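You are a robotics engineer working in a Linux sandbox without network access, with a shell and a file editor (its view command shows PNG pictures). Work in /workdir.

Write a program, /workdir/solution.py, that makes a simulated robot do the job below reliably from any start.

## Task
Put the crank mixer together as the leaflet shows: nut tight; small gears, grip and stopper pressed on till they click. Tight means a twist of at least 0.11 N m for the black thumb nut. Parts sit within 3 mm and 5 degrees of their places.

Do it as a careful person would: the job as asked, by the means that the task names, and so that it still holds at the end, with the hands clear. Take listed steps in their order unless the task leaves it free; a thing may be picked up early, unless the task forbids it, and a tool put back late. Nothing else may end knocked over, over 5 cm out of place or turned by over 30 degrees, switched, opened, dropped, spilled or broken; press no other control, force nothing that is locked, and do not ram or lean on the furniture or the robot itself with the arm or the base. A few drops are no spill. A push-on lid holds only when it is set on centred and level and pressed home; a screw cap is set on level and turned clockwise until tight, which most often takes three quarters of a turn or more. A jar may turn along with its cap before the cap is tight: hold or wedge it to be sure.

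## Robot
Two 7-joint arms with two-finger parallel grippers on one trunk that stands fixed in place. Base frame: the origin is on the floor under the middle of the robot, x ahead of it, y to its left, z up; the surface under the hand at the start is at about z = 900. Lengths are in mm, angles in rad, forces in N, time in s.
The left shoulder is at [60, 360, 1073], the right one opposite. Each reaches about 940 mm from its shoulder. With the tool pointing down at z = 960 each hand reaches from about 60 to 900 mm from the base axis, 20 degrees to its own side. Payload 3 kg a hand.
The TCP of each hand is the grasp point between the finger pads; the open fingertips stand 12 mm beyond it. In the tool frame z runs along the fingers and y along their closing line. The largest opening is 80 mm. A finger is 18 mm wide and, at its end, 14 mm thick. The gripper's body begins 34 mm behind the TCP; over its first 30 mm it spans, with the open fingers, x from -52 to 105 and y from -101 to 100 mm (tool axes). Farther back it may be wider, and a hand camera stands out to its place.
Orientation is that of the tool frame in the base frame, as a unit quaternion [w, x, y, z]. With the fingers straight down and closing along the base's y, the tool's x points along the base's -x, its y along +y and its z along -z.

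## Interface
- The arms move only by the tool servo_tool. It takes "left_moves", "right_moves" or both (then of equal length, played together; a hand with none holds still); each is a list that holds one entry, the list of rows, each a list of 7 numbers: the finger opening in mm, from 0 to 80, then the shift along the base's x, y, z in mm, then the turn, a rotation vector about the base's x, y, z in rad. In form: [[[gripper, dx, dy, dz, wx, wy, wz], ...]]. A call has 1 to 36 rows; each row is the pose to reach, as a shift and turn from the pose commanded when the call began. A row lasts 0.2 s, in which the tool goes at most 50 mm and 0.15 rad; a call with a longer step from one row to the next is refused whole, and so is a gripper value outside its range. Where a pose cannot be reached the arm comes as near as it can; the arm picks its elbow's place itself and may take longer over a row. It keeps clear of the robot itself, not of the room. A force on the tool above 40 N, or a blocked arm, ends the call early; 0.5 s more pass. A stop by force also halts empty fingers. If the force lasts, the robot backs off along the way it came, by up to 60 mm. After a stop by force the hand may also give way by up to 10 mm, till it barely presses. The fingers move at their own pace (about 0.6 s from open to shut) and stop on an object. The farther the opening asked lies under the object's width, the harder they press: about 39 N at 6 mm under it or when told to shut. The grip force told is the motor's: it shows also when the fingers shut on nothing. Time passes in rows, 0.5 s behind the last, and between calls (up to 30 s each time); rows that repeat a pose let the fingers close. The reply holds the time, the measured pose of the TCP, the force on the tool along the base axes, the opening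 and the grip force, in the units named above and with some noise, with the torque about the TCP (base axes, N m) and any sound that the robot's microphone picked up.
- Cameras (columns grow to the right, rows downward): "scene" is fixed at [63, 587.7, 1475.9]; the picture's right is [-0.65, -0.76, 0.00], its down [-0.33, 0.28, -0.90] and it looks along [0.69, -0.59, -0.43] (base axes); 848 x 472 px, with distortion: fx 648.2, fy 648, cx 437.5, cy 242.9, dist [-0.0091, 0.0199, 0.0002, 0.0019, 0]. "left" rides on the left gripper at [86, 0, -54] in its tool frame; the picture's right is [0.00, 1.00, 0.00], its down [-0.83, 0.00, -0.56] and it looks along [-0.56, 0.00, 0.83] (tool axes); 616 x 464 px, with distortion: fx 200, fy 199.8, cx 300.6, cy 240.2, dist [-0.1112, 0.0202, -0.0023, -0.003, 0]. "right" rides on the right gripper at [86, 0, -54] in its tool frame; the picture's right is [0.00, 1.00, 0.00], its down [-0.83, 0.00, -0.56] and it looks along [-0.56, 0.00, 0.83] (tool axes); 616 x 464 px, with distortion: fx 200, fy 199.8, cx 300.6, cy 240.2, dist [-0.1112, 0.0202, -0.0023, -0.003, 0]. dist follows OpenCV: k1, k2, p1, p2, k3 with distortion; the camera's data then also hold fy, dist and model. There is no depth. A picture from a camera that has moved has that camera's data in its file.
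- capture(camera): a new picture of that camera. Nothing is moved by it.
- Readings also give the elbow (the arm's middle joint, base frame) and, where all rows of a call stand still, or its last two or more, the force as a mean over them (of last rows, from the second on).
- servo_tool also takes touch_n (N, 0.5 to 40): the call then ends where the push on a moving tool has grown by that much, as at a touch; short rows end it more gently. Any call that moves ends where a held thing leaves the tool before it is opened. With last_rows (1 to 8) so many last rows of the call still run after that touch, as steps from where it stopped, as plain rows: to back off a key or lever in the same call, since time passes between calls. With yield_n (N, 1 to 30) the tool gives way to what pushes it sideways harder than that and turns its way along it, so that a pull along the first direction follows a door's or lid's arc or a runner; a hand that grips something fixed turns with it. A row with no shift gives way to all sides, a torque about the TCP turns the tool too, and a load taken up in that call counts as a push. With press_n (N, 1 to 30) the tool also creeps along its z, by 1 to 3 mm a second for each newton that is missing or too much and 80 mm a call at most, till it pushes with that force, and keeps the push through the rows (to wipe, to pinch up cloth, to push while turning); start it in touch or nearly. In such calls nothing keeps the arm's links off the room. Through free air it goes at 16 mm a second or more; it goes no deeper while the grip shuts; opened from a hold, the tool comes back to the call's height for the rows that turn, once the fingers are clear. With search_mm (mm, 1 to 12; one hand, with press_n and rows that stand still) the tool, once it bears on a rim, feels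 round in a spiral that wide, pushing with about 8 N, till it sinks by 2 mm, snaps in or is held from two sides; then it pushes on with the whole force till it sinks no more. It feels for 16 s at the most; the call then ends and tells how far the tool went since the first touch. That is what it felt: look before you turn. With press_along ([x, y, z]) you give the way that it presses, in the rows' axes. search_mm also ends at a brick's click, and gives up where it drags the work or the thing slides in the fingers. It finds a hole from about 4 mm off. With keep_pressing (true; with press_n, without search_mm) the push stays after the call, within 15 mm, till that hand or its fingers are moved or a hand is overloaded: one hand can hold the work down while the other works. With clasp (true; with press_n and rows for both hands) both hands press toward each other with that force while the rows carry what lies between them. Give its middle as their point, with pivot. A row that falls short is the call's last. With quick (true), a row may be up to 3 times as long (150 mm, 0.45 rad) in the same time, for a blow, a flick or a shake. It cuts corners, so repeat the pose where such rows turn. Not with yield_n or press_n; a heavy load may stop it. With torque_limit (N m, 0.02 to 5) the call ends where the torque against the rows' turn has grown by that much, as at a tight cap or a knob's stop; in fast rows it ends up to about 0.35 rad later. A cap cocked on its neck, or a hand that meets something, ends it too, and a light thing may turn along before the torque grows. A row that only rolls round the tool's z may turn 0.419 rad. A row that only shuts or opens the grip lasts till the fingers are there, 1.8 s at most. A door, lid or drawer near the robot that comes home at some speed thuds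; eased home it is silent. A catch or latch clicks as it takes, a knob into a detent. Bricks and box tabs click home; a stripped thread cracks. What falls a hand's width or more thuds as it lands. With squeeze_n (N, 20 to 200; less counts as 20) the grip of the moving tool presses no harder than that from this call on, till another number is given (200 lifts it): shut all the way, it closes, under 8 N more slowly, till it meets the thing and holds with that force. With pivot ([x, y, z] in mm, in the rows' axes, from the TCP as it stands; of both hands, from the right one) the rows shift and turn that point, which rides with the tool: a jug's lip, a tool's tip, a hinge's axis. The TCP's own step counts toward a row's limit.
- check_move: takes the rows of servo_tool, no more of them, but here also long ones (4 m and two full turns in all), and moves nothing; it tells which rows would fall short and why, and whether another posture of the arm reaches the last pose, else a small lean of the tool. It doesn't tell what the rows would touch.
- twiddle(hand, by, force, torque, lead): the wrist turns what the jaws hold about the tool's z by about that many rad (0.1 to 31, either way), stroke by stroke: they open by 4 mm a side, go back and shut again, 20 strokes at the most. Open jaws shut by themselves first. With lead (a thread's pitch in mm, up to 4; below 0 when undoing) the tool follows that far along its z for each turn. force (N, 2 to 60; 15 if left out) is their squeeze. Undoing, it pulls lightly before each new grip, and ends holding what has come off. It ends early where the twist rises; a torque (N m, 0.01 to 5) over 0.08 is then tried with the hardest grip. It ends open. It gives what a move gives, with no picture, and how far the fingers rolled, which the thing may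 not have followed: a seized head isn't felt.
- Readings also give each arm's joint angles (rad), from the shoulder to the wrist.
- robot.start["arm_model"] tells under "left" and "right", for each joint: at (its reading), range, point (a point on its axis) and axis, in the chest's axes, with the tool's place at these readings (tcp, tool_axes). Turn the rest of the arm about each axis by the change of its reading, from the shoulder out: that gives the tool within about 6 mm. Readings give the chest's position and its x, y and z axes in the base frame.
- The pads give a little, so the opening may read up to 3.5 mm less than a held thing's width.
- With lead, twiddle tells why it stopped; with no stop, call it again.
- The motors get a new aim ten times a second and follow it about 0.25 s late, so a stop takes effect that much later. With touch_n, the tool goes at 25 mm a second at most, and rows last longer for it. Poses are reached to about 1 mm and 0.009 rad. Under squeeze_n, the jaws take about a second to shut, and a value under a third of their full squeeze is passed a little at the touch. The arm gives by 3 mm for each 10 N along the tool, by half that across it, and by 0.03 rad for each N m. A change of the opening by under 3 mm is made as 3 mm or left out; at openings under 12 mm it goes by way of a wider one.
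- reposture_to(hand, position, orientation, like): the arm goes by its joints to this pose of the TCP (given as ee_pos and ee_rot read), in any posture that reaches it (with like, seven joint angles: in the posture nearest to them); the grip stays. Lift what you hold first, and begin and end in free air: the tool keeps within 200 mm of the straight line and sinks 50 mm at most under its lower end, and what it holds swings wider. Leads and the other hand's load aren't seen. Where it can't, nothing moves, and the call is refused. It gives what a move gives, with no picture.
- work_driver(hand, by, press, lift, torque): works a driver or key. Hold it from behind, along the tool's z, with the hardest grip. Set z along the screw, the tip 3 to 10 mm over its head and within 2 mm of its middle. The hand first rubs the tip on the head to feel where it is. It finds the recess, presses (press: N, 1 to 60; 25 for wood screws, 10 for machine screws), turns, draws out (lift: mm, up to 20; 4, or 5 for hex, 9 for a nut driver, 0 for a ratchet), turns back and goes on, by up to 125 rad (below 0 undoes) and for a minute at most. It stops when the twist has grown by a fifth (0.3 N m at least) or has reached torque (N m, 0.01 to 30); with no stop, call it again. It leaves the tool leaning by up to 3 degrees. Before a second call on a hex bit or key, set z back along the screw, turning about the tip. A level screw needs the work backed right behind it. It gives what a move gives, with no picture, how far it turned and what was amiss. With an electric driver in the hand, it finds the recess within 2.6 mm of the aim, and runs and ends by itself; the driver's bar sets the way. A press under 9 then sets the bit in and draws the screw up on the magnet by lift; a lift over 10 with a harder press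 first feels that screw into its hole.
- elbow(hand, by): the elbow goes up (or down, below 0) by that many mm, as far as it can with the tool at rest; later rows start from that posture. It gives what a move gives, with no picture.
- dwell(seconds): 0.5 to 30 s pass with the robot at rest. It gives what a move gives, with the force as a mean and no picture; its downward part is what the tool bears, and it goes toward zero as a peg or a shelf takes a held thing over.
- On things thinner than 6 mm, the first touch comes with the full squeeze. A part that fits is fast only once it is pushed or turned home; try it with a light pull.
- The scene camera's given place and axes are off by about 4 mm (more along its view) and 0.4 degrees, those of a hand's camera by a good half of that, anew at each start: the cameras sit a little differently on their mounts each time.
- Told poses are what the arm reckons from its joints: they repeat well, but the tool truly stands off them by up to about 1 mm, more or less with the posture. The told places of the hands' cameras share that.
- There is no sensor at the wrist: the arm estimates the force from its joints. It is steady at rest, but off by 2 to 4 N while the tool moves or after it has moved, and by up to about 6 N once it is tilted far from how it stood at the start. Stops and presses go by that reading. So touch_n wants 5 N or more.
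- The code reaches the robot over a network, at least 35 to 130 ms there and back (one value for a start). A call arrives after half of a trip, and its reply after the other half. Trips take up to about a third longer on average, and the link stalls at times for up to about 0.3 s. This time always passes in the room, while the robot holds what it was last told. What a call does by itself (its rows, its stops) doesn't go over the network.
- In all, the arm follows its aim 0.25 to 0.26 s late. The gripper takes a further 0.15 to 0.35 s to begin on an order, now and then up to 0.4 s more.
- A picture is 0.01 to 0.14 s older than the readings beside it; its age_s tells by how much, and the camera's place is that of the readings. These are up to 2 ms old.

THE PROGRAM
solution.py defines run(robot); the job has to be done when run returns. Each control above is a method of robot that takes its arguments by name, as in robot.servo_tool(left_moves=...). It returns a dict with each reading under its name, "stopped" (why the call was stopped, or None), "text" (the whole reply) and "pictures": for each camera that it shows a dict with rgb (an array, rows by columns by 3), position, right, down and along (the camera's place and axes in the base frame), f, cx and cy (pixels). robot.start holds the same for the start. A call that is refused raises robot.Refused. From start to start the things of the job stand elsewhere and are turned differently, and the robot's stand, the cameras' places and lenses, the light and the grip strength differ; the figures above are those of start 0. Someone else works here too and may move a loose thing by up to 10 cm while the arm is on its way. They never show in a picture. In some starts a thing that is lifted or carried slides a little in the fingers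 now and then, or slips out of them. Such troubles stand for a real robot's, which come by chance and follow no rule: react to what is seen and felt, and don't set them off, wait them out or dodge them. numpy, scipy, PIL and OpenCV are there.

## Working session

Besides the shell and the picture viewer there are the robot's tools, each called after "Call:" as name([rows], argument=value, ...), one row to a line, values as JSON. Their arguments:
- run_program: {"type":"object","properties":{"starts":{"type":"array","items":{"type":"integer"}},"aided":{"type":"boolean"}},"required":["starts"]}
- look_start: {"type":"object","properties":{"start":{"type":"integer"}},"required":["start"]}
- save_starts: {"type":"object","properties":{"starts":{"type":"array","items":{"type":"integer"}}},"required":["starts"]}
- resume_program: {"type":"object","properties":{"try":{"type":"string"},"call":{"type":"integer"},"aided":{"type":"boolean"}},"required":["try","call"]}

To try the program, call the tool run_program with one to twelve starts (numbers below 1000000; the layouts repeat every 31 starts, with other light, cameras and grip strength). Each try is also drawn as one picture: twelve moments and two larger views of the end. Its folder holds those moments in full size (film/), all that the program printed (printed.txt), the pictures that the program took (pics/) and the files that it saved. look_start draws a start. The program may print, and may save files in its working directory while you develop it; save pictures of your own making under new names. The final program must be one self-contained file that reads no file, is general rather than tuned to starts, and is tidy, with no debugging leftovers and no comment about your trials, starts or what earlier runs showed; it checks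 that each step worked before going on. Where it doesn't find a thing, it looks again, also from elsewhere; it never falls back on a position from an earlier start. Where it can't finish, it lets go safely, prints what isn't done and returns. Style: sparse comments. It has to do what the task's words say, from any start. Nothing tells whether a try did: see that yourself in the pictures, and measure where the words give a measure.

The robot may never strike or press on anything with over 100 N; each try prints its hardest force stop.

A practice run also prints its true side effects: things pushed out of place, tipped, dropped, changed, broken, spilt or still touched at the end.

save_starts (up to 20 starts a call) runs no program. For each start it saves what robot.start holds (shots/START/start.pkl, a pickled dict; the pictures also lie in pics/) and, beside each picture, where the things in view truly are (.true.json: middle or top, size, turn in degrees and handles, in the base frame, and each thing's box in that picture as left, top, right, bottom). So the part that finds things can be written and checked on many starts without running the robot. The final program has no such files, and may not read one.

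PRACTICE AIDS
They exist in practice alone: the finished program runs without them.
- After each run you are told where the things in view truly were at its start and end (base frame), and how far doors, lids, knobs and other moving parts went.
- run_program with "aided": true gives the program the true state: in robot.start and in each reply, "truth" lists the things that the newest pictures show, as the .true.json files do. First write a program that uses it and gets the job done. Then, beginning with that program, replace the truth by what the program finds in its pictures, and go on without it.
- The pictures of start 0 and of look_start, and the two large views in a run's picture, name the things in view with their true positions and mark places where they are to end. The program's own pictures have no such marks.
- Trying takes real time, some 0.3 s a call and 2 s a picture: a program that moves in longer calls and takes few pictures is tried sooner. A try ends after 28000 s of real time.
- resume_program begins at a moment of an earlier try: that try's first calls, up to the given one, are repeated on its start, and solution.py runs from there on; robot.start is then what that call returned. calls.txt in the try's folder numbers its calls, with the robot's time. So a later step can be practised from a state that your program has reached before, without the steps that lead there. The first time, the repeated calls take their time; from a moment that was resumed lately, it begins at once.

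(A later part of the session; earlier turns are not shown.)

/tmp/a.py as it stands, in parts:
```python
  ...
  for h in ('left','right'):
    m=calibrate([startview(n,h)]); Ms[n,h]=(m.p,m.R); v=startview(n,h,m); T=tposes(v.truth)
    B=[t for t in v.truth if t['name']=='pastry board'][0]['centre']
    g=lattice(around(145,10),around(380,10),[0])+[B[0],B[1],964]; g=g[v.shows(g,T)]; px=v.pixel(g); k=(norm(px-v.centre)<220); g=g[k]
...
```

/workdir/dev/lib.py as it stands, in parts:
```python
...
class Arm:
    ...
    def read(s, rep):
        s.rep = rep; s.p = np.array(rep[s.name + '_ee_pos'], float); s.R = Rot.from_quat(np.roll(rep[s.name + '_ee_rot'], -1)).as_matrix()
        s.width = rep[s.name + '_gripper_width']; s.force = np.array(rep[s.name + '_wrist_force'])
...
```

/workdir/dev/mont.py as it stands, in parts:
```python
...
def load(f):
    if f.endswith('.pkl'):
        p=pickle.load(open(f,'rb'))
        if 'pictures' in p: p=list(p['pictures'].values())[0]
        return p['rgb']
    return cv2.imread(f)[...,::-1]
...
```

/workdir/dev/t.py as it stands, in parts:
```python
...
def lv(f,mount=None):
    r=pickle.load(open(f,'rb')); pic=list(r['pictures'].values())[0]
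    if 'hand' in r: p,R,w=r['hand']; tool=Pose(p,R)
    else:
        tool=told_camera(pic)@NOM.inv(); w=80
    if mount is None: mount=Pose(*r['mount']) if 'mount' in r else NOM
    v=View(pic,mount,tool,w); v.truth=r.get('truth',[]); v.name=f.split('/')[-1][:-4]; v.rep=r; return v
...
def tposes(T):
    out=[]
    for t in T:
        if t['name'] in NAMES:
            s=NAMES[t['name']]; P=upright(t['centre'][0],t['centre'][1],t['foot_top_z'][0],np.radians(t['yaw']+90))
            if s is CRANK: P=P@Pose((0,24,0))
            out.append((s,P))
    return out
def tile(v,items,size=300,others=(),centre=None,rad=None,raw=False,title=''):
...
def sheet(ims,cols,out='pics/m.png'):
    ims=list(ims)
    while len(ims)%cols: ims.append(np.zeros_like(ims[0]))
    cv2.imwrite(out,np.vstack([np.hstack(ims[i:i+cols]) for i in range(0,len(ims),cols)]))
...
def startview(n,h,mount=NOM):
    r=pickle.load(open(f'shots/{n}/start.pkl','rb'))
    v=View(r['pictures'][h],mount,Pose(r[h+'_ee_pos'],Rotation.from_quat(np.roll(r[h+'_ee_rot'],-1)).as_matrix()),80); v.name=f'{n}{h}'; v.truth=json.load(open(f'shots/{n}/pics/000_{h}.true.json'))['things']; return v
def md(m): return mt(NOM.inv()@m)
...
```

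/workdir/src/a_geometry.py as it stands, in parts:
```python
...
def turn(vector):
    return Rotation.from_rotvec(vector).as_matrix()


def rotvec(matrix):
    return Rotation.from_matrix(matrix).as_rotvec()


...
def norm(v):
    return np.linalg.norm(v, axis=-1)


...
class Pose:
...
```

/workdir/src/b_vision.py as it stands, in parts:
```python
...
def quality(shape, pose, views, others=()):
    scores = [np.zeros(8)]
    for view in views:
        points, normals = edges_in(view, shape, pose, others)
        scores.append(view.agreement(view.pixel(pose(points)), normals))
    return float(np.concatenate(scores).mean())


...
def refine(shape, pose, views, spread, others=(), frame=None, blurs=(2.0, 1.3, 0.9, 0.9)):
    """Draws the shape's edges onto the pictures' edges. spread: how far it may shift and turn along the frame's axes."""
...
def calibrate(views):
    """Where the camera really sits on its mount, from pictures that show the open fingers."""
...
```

View /workdir/pics/m.png

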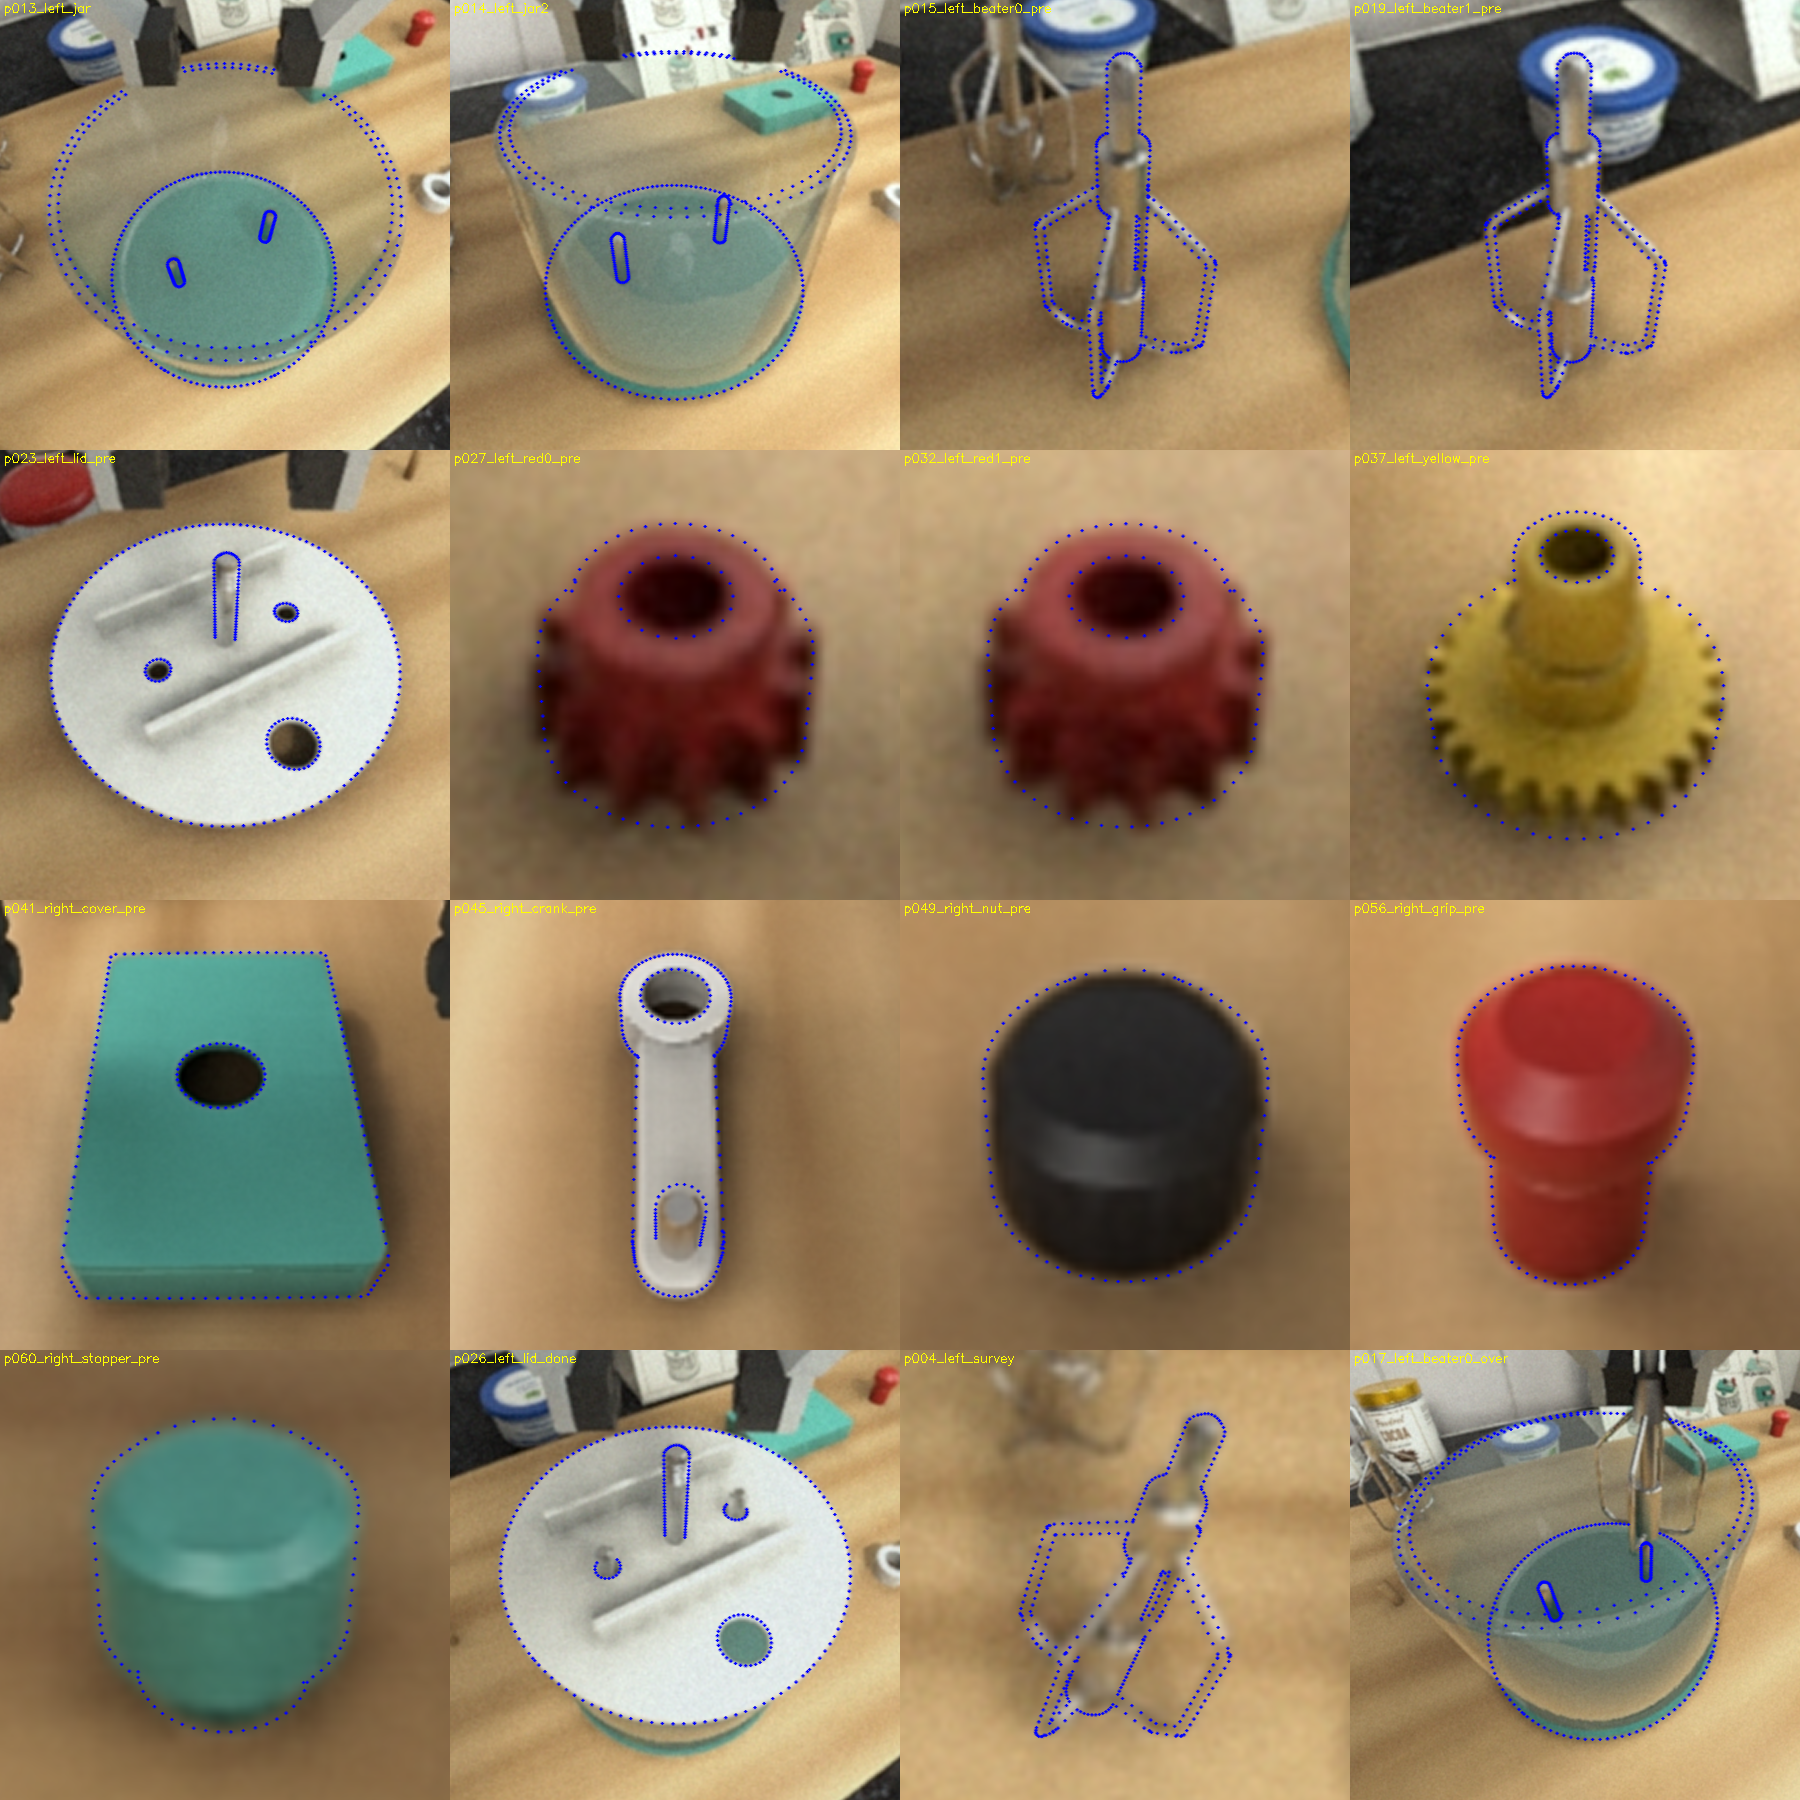

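```bash
cd /workdir; cat >> dev/t.py <<'E'
def alltruth(n):
    T={}
    for h in ('left','right','scene'):
        for t in json.load(open(f'shots/{n}/pics/000_{h}.true.json'))['things']: T[t['name'],tuple(t['centre'])]=t
    return list(T.values())
E
sed -i "s/T=tposes(v.truth)/v.truth=alltruth(n); T=tposes(v.truth)/; s/B=\[t for t in v.truth if t\['name'\]=='pastry board'\]\[0\]\['centre'\]/B=[p.p+[25,0,0] for s,p in T if s is JAR][0]/" /tmp/a.py; python /tmp/a.py | grep -v calib
```

```text
[ 0.14 -0.38  4.77] [ 0.21 -0.32  5.15] [ 0.29 -0.24  5.44]
```

View /workdir/pics/m.png

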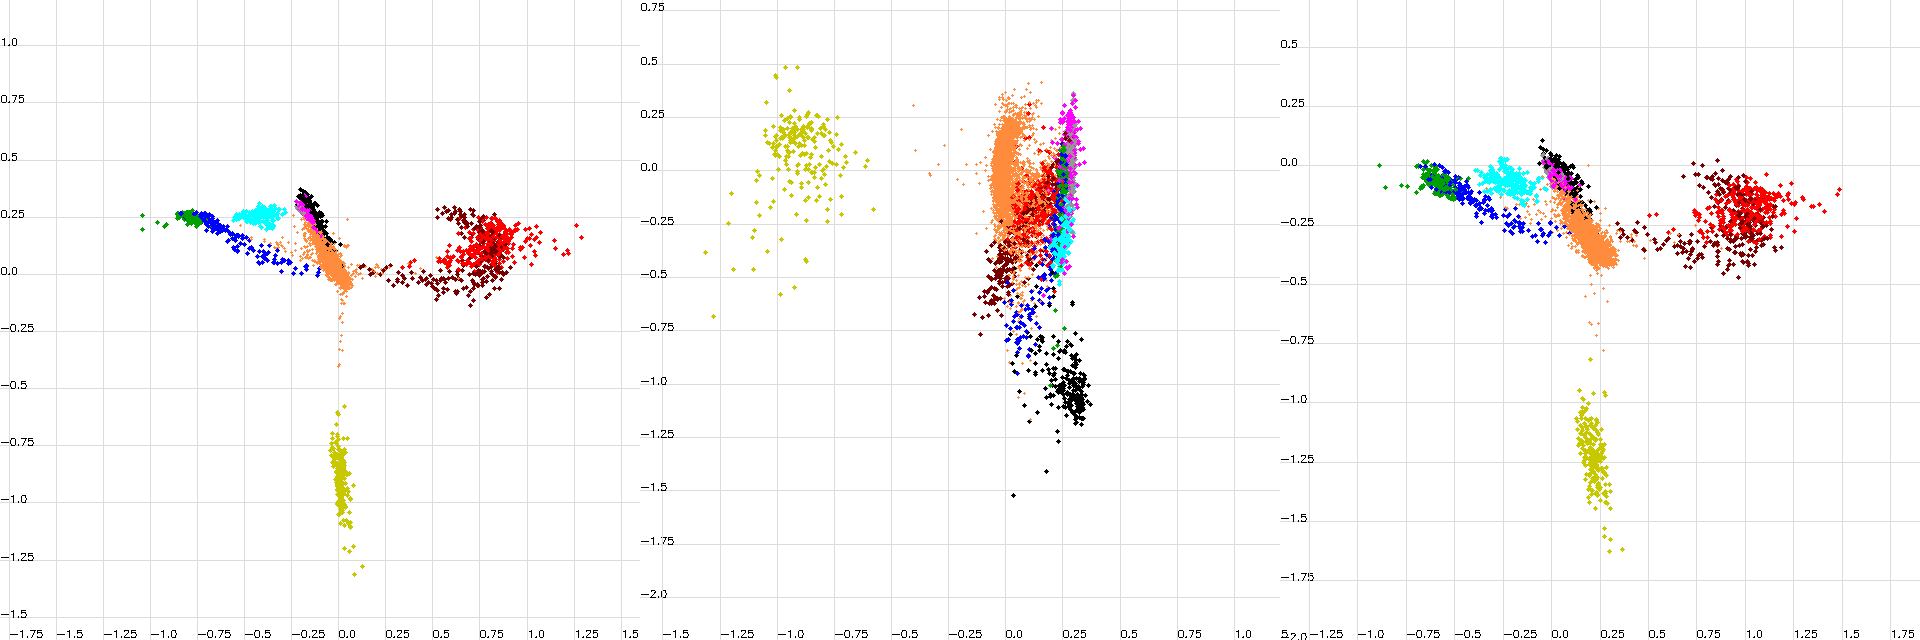

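```bash
cd /workdir; cat > /tmp/a.py <<'E'
exec(open('dev/t.py').read())
F=sorted(glob.glob('runs/011_start0/p*.pkl'))
M={'left':calibrate([lv(F[4]),startview(0,'left')]),'right':calibrate([lv(F[9]),startview(0,'right')])}; print(md(M['left']),md(M['right']))
pickle.dump({k:(m.p,m.R) for k,m in M.items()},open('dev/mount011.pkl','wb'))
L=lambda i: lv(F[i],M['left' if 'left' in F[i] else 'right'])
ims=[]
for i,s,h in ((15,BEATER,79),(19,BEATER,79),(23,LID,40),(27,PINION,16),(32,PINION,16),(37,WHEEL,30.5),(41,COVER,15),(45,CRANK,13.5),(49,NUT,15),(56,GRIP,29),(60,STOPPER,22)):
    v=L(i); T=tposes(v.truth); P=min([p for q,p in T if q is s],key=lambda p:norm(p.p[:2]-v.tool.p[:2])); oth=[(q,p) for q,p in T if p is not P]
    Q=refine(s,P,[v],[3,3,0,0,0,0.1 if s.period else 0],oth); print(s.name,'board err',Q.p-P.p)
    for k in (1,2):
        v=L(i+k); T=tposes(v.truth); P=min([p for q,p in T if q is s],key=lambda p:norm(p.p+[0,0,h]-v.tool.p)); oth=[(q,p) for q,p in T if p is not P and q is not JAR]
        P=Pose(v.tool.p-[0,0,h],P.R); fr=Pose(v.tool.p,turn(UP*np.arctan2(-v.tool.R[0,1],v.tool.R[1,1])))
        A=refine(s,P,[v],[2,.5,0,0,0,0.1 if s.period else 0],oth,fr); B=refine(s,P,[v],[3,.5,3,0,0.1,0.1 if s.period else 0],oth,fr)
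        d=lambda X: np.r_[(X.p-P.p)@fr.R,np.degrees(rotvec(X.R@P.R.T)@fr.R)[1:]]
        print('   ',v.name,d(A),round(quality(s,A,[v],oth),2),'free',d(B),round(quality(s,B,[v],oth),2)); ims.append(tile(v,[(s,A)],300,oth))
sheet(ims,6)
E
python /tmp/a.py
```

```text
calib q 0.55
calib q 0.69
[ 1.51 -1.68  1.7  -0.02 -0.06 -0.13] [ 2.87  1.54 -0.69  0.05  0.14  0.31]
beater board err [-0.3  0.2  0. ]
    p016_left_beater0_lift [-1.1  -0.14  0.    0.    0.81] 0.29 free [-0.76 -0.14 -0.2  -0.68  0.77] 0.3
    p017_left_beater0_over [ 0.14 -0.06  0.    0.    6.14] 0.32 free [ 0.54 -0.03 -0.39  0.07  6.17] 0.32
beater board err [-0.29 -0.08  0.  ]
    p020_left_beater1_lift [0.42 0.48 0.   0.   0.37] 0.32 free [-0.45  0.43  0.13  1.77  0.3 ] 0.33
    p021_left_beater1_over [0.81 0.14 0.   0.   1.55] 0.25 free [ 0.93  0.17  0.34 -1.25  1.68] 0.26
lid board err [-0.49  0.48  0.  ]
    p024_left_lid_lift [-0.63  0.09  0.    0.    0.48] 0.58 free [-0.83  0.1   0.62  0.28  0.15] 0.58
    p025_left_lid_over [-0.82  0.    0.    0.    0.3 ] 0.49 free [-0.99 -0.01  0.51  0.09  0.13] 0.5
small gear board err [0.21 1.2  0.  ]
    p028_left_red0_lift [-0.06  0.04  0.    0.    0.  ] 0.32 free [ 1.64  0.01 -1.91  6.25 -0.  ] 0.32
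    p029_left_red0_over [-0.2  -0.01  0.    0.    0.  ] 0.37 free [ 1.41 -0.07 -1.71  5.01 -0.  ] 0.38
small gear board err [0.04 0.81 0.  ]
    p033_left_red1_lift [0.53 0.02 0.   0.   0.  ] 0.31 free [ 2.22 -0.12 -1.82  6.24  0.  ] 0.33
    p034_left_red1_over [0.87 0.07 0.   0.   0.  ] 0.21 free [ 2.59 -0.19 -2.58  9.86  0.  ] 0.25
large gear board err [0.29 1.21 0.  ]
    p038_left_yellow_lift [-1.28 -0.09  0.    0.    0.  ] 0.31 free [-0.44 -0.17 -1.73  3.51 -0.  ] 0.3
    p039_left_yellow_over [-1.15  0.04  0.    0.    0.  ] 0.36 free [-0.66  0.01 -2.07  4.63  0.  ] 0.38
cover board err [ 0.38 -0.28  0.  ]
    p042_right_cover_lift [-0.72  0.07  0.    0.   -0.03] 0.67 free [-0.    0.01 -0.74 -0.01 -0.03] 0.71
    p043_right_cover_over [-0.72  0.25  0.    0.   -0.01] 0.59 free [-0.42  0.24 -0.36  0.06  0.02] 0.61
crank board err [ 0.18 -0.68  0.  ]
    p046_right_crank_lift [ 1.24  0.08  0.    0.   -0.63] 0.53 free [ 1.98  0.08 -0.19 -2.26 -0.65] 0.57
    p047_right_crank_over [ 1.18  0.07  0.    0.   -0.51] 0.5 free [ 1.8   0.04 -0.06 -2.02 -0.62] 0.54
nut board err [ 0.23 -0.61  0.  ]
    p050_right_nut_lift [-0.07 -0.03  0.    0.    0.  ] 0.53 free [ 2.77 -0.12 -2.34 -0.93  0.  ] 0.58
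    p051_right_nut_over [-0.02 -0.07  0.    0.    0.  ] 0.45 free [ 2.87 -0.14 -2.41 -0.64  0.  ] 0.52
grip board err [ 0.24 -1.01  0.  ]
    p057_right_grip_lift [-1.32  0.14  0.    0.    0.  ] 0.59 free [-0.38  0.11 -0.76 -0.24  0.  ] 0.61
    p058_right_grip_over [-1.33  0.02  0.    0.    0.  ] 0.58 free [-0.48  0.02 -0.55 -0.79 -0.  ] 0.6
stopper board err [-0.04 -0.38  0.  ]
    p061_right_stopper_lift [ 0.41 -0.08  0.    0.    0.  ] 0.47 free [ 3.96 -0.11 -1.55 -5.7  -0.  ] 0.51
    p062_right_stopper_over [-0.09  0.04  0.    0.    0.  ] 0.34 free [ 2.61 -0.14 -1.07 -5.08  0.  ] 0.37
```

View /workdir/pics/m.png

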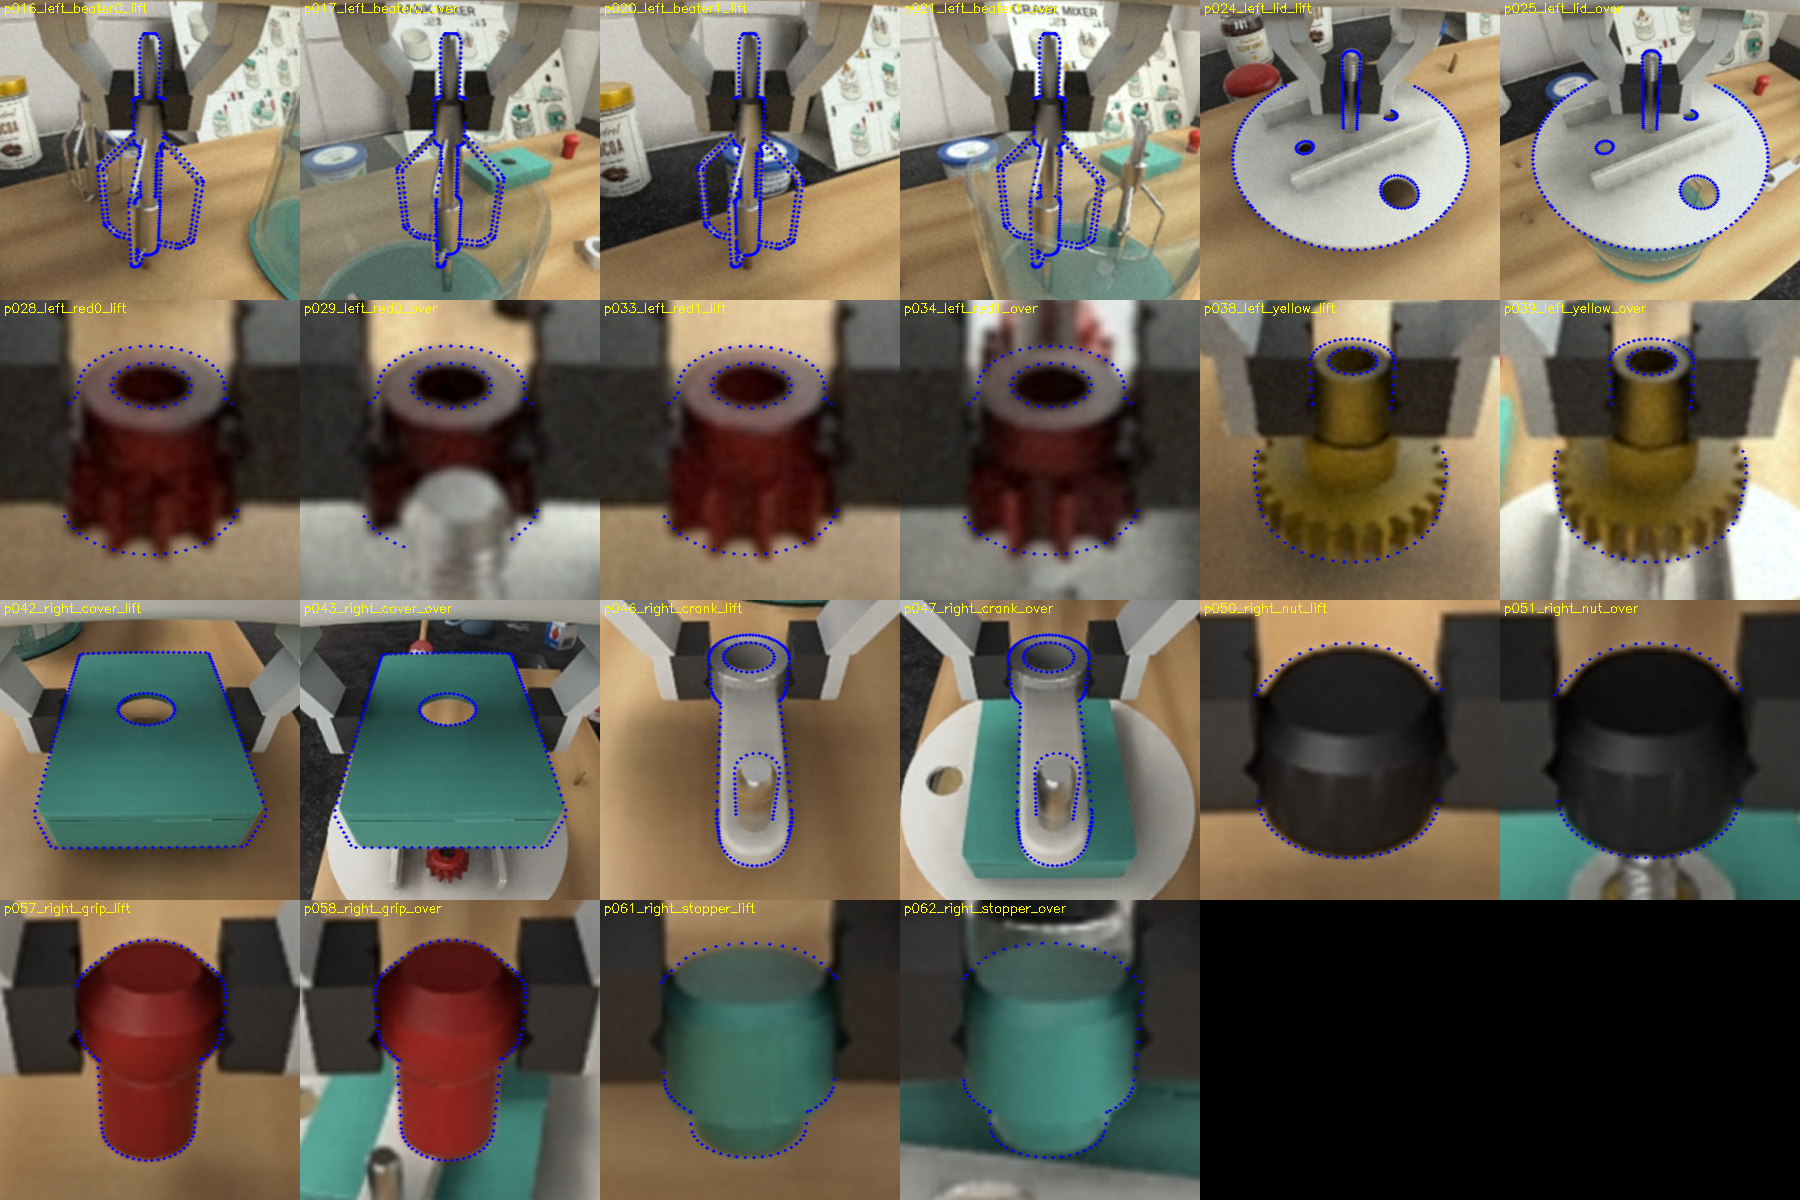

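```bash
cd /workdir && ls -la . src dev runs && cat src/a_geometry.py
```

```text
.:
total 48
drwxr-xr-x  8 agent agent  4096 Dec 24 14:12 .
drwxr-xr-x 22 root  root   4096 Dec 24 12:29 ..
drwxr-xr-x  2 agent agent  4096 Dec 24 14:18 dev
drwxr-xr-x  2 agent agent  4096 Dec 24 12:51 pics
drwxr-xr-x 13 agent agent  4096 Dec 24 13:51 runs
drwxr-xr-x 36 agent agent  4096 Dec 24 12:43 shots
-rw-r--r--  1 agent agent 10203 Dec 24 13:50 solution.py
drwxr-xr-x  2 agent agent  4096 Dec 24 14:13 src
drwxr-xr-x  3 agent agent  4096 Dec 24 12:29 start0
-rw-r--r--  1 agent agent   947 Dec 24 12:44 tab.py

dev:
total 76
drwxr-xr-x 2 agent agent  4096 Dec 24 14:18 .
drwxr-xr-x 8 agent agent  4096 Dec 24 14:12 ..
-rw-r--r-- 1 agent agent 10812 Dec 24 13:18 aided.py
-rw-r--r-- 1 agent agent  3738 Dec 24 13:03 base.py
-rw-r--r-- 1 agent agent  3954 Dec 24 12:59 cam.py
-rw-r--r-- 1 agent agent  2555 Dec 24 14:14 fingercal.py
-rw-r--r-- 1 agent agent   293 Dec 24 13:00 fix27.pkl
-rw-r--r-- 1 agent agent  6514 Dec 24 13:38 lib.py
-rw-r--r-- 1 agent agent  1479 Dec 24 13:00 meas.py
-rw-r--r-- 1 agent agent   869 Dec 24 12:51 mont.py
-rw-r--r-- 1 agent agent   525 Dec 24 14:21 mount011.pkl
-rw-r--r-- 1 agent agent 11421 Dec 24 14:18 mounts.pkl
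-rw-r--r-- 1 agent agent   537 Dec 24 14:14 seg.pkl
-rw-r--r-- 1 agent agent  3302 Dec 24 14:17 t.py

runs:
total 52
drwxr-xr-x 13 agent agent 4096 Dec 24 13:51 .
drwxr-xr-x  8 agent agent 4096 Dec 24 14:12 ..
drwxr-xr-x  3 agent agent 4096 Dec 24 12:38 002_start1
drwxr-xr-x  4 agent agent 4096 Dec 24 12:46 004_start0
drwxr-xr-x  4 agent agent 4096 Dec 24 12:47 005_start15
drwxr-xr-x  4 agent agent 4096 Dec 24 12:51 006_start15
drwxr-xr-x  4 agent agent 4096 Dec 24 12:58 007_start27
drwxr-xr-x  4 agent agent 4096 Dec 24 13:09 008_start0
drwxr-xr-x  4 agent agent 4096 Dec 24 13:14 009_start0
drwxr-xr-x  4 agent agent 4096 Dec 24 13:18 010_start0
drwxr-xr-x  4 agent agent 4096 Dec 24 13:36 011_start0
drwxr-xr-x  4 agent agent 4096 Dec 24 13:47 012_start0
drwxr-xr-x  4 agent agent 4096 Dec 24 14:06 013_start0

src:
total 28
drwxr-xr-x 2 agent agent 4096 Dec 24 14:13 .
drwxr-xr-x 8 agent agent 4096 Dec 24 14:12 ..
-rw-r--r-- 1 agent agent 8778 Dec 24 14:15 a_geometry.py
-rw-r--r-- 1 agent agent 7231 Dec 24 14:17 b_vision.py
"""Assembles the crank mixer. Parts are found by fitting their shapes to the hand cameras' pictures."""
import cv2
import numpy as np
from scipy.spatial import ConvexHull
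from scipy.spatial.transform import Rotation

QUARTER = np.pi / 2
UP = np.array([0.0, 0.0, 1.0])


# ---------------------------------------------------------------- geometry

def turn(vector):
    return Rotation.from_rotvec(vector).as_matrix()


def rotvec(matrix):
    return Rotation.from_matrix(matrix).as_rotvec()


def wrap(angle, period=2 * np.pi):
    return (angle + period / 2) % period - period / 2


def norm(v):
    return np.linalg.norm(v, axis=-1)


def lattice(*axes):
    return np.stack(np.meshgrid(*axes, indexing='ij'), -1).reshape(-1, len(axes))


def around(reach, step):
    n = int(reach / step + 0.5)
    return np.arange(-n, n + 1) * step


class Pose:
    def __init__(self, p=(0, 0, 0), R=np.eye(3)):
        self.p, self.R = np.array(p, float), R

    def __call__(self, points):
        return np.asarray(points, float) @ self.R.T + self.p

    def __matmul__(self, other):
        return Pose(self(other.p), self.R @ other.R)

    def inv(self):
        return Pose(-self.p @ self.R, self.R.T)

    def moved(self, shift):
        return Pose(self.p + shift, self.R)

    @property
    def yaw(self):
        return np.arctan2(self.R[1, 0] - self.R[0, 1], self.R[0, 0] + self.R[1, 1])

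    @property
    def lean(self):
        return np.arccos(np.clip(self.R[2, 2], -1, 1))


def upright(x, y, z, yaw=0.0):
    return Pose((x, y, z), turn(UP * yaw))


class Solid:
    """A convex piece of a shape, with sample points along its edges."""

    def __init__(self, corners, paint, step=1.5):
        hull = ConvexHull(corners)
        self.corners, self.paint = hull.points[hull.vertices], paint
        self.planes = np.unique(hull.equations.round(4), axis=0)
        faces, samples = hull.equations[:, :3], []
        for i, (triangle, neighbours) in enumerate(zip(hull.simplices, hull.neighbors)):
            for k, j in enumerate(neighbours):
                if j > i and faces[i] @ faces[j] < 0.9999:
                    a, b = hull.points[np.delete(triangle, k)]
                    n = int(norm(b - a) / step) + 1
                    samples += [np.r_[a + (b - a) * (m + 0.5) / n, (b - a) / norm(b - a), faces[i], faces[j]]
                                for m in range(n)]
        self.edges = np.array(samples)

    def crossing(self, points, eye):
        """Whether each line from a point to the eye meets the solid: before the point, and at all."""
        way = eye - points
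        way /= norm(way)[:, None]
        gap = -(points @ self.planes[:, :3].T + self.planes[:, 3] + 0.15)
        slope = way @ self.planes[:, :3].T
        t = gap / np.where(abs(slope) < 1e-9, 1e-9, slope)
        enter, leave = np.where(slope < 0, t, -1e9).max(1), np.where(slope >= 0, t, 1e9).min(1)
        return (enter < leave) & (leave > 0), enter < leave

    def distance(self, points):
        return (points @ self.planes[:, :3].T + self.planes[:, 3]).max(-1)


def circle(r, z, x=0, y=0, n=None):
    n = n or int(np.clip(3 * r, 20, 64))
    a = np.arange(n) * 2 * np.pi / n
    return np.c_[x + r * np.cos(a), y + r * np.sin(a), np.full(n, z)]


def lathe(paint, *profile, x=0, y=0):
    widest = max(r for r, _ in profile)
    n = int(np.clip(3 * widest, 20, 64))
    return Solid(np.vstack([circle(r, z, x, y, n) for r, z in profile]), paint, 1.5 + widest / 25)


def box(paint, xs, ys, zs):
    return Solid(lattice(xs, ys, zs), paint, 2.5)


def rod(paint, a, b, r):
    way = np.subtract(b, a) / norm(np.subtract(b, a))
    side = np.cross(way, [0.3, 0.8, 0.5])
    side /= norm(side)
    ring = circle(r, 0, n=8)[:, :2] @ [side, np.cross(way, side)]
    return Solid(np.vstack([ring + a, ring + b]), paint, 3)


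def ring(r, z, x=0, y=0):
    """The rim of a hole in a face that looks up, as edge samples."""
    points = circle(r, z, x, y, int(np.clip(4 * r, 20, 100)))
    return np.c_[points, np.cross(UP, points - [x, y, z]) / r]


def line(a, b):
    a, b = np.array(a, float), np.array(b, float)
    n = int(norm(b - a))
    return np.array([np.r_[a + (b - a) * (m + 0.5) / n, (b - a) / norm(b - a)] for m in range(n)])


class Shape:
    """Solids and marks (edges drawn on them). period: the turn after which it looks the same, 0 if it is round."""

    def __init__(self, name, paint, solids, marks=(), period=0.0):
        self.name, self.paint, self.solids, self.period = name, paint, solids, period
        self.marks = np.vstack([np.zeros((0, 6)), *marks])
        self.corners = np.vstack([s.corners for s in solids] + [self.marks[:, :3]])
        self.radius, self.height = norm(self.corners[:, :2]).max(), self.corners[:, 2].max()

    def hides(self, pose, points, eye):
        back = pose.inv()
        points, eye = back(points), back(eye)
        return np.any([np.zeros(len(points))] + [s.crossing(points, eye)[0] for s in self.solids], 0)

    def outline(self, eye):
        """Points and directions of the edges that stand out as seen from the eye, in the shape's frame."""
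        found = [self.marks[~self.hides(Pose(), self.marks[:, :3], eye)]]
        for solid in self.solids:
            e = solid.edges
            way = eye - e[:, :3]
            e = e[(way * e[:, 6:9]).sum(1) * (way * e[:, 9:]).sum(1) < 0]
            outside = e[:, :3] + 0.2 * (e[:, 6:9] + e[:, 9:])
            keep = np.ones(len(e), bool)
            for other in self.solids:
                if other is not solid:
                    keep &= ~other.crossing(outside, eye)[other.paint == solid.paint]
            found.append(e[keep, :6])
        found = np.vstack(found)
        return found[:, :3], found[:, 3:]


def beater_wires():
    bends = [(6, 5), (17, 5), (23, 11), (23, 45), (6, 62)]
    wires = []
    for angle in QUARTER * (np.arange(4) + 0.5):
        path = [(r * np.cos(angle), r * np.sin(angle), z) for r, z in bends]
        wires += [rod('metal', a, b, 1.2) for a, b in zip(path, path[1:])]
    return wires


# The parts' own dimensions, each with its foot at z = 0 and turned as in the finished mixer.
PIN_Y, THROW, FILLER_X = 27.0, 52.0, -45.0
JAR = Shape('jar', 'teal', [lathe('teal', (63, 0), (63, 5))] +
            [lathe('metal', (2.8, 9), (2.8, 35), (1.5, 37), y=y) for y in (-PIN_Y, PIN_Y)],
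            [ring(57, 92), ring(60, 92)], np.pi)
BEATER = Shape('beater', 'metal', [lathe('metal', (6, 0), (6, 30)), lathe('metal', (3.5, 30), (3.5, 97), (2, 99)),
                                   lathe('metal', (6, 60), (6, 77))] + beater_wires(), period=QUARTER)
LID = Shape('lid', 'white', [lathe('white', (64, 7.5), (64, 12)), lathe('white', (56, 0), (56, 8)),
                             lathe('metal', (3.7, 12), (3.7, 52.5), (2.5, 54)),
                             box('white', (22, 25), (-40, 40), (12, 24)), box('white', (-25, -22), (-40, 40), (12, 24))],
            [ring(4.5, 12, y=-PIN_Y), ring(4.5, 12, y=PIN_Y), ring(8.5, 12, x=FILLER_X)], 2 * np.pi)
PINION = Shape('small gear', 'red', [lathe('red', (9.5, 0), (9.5, 8)), lathe('red', (7, 8), (7, 13))], [ring(3.8, 13)])
WHEEL = Shape('large gear', 'yellow', [lathe('yellow', (18.7, 0), (18.7, 8)), lathe('yellow', (9.2, 8), (9.2, 17.5)),
                                       lathe('yellow', (7, 17.5), (7, 30))], [ring(4, 30)])
COVER = Shape('cover', 'teal', [box('teal', (-29, 29), (-45, 45), (0, 17))], [ring(9.7, 17)], np.pi)
CRANK = Shape('crank', 'white', [lathe('white', (12, 0), (12, 11)), box('white', (-8, 8), (-THROW, 0), (0, 8)),
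                                 lathe('white', (8, 0), (8, 8), y=-THROW),
                                 lathe('metal', (3.9, 8), (3.9, 24), (2.8, 25), y=-THROW)], [ring(7.5, 11)], 2 * np.pi)
NUT = Shape('nut', 'black', [lathe('black', (11.5, 0), (11.5, 13), (8.8, 16))])
GRIP = Shape('grip', 'red', [lathe('red', (8.3, 0), (8.3, 18)), lathe('red', (8.3, 18), (11, 22), (11, 28), (7, 32))])
STOPPER = Shape('stopper', 'teal', [lathe('teal', (7.6, 0), (7.6, 7)), lathe('teal', (10.7, 7), (10.7, 19), (8.7, 21))])

FINGER = Shape('finger', 'black', [box('black', (-9.5, 9.5), (0.5, 15), (-7, 12)), Solid(np.vstack([
    lattice((-9.5, 9.5), (9, 16), (4,)), lattice((-11, 11), (13, 30), (-18, -38))]), 'white')])
PALM = Shape('palm', 'white', [box('white', (-33, 33), (-101, 101), (-100, -37))])
JAWS = Shape('jaws', 'white', [], [line(np.multiply(a, (1, s, 1)), np.multiply(b, (1, s, 1))) for s in (1, -1) for a, b in (
    ((9, 49.66, -3.5), (9, 49.66, 8.5)), ((9, 54.98, -3.5), (9, 54.98, 8.5)), ((9, 42, 10.38), (9, 53.5, 10.38)),
    ((8, 49, -4.67), (-8, 49, -4.67)), ((-9, 42, -4.73), (-9, 47.5, -4.73)), ((9, 57.3, -6.5), (9, 66, -20)),
    ((9, 67.17, -23), (9, 67.17, -31)), ((-9, 48.59, -6), (-9, 54.39, -17)))])
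```

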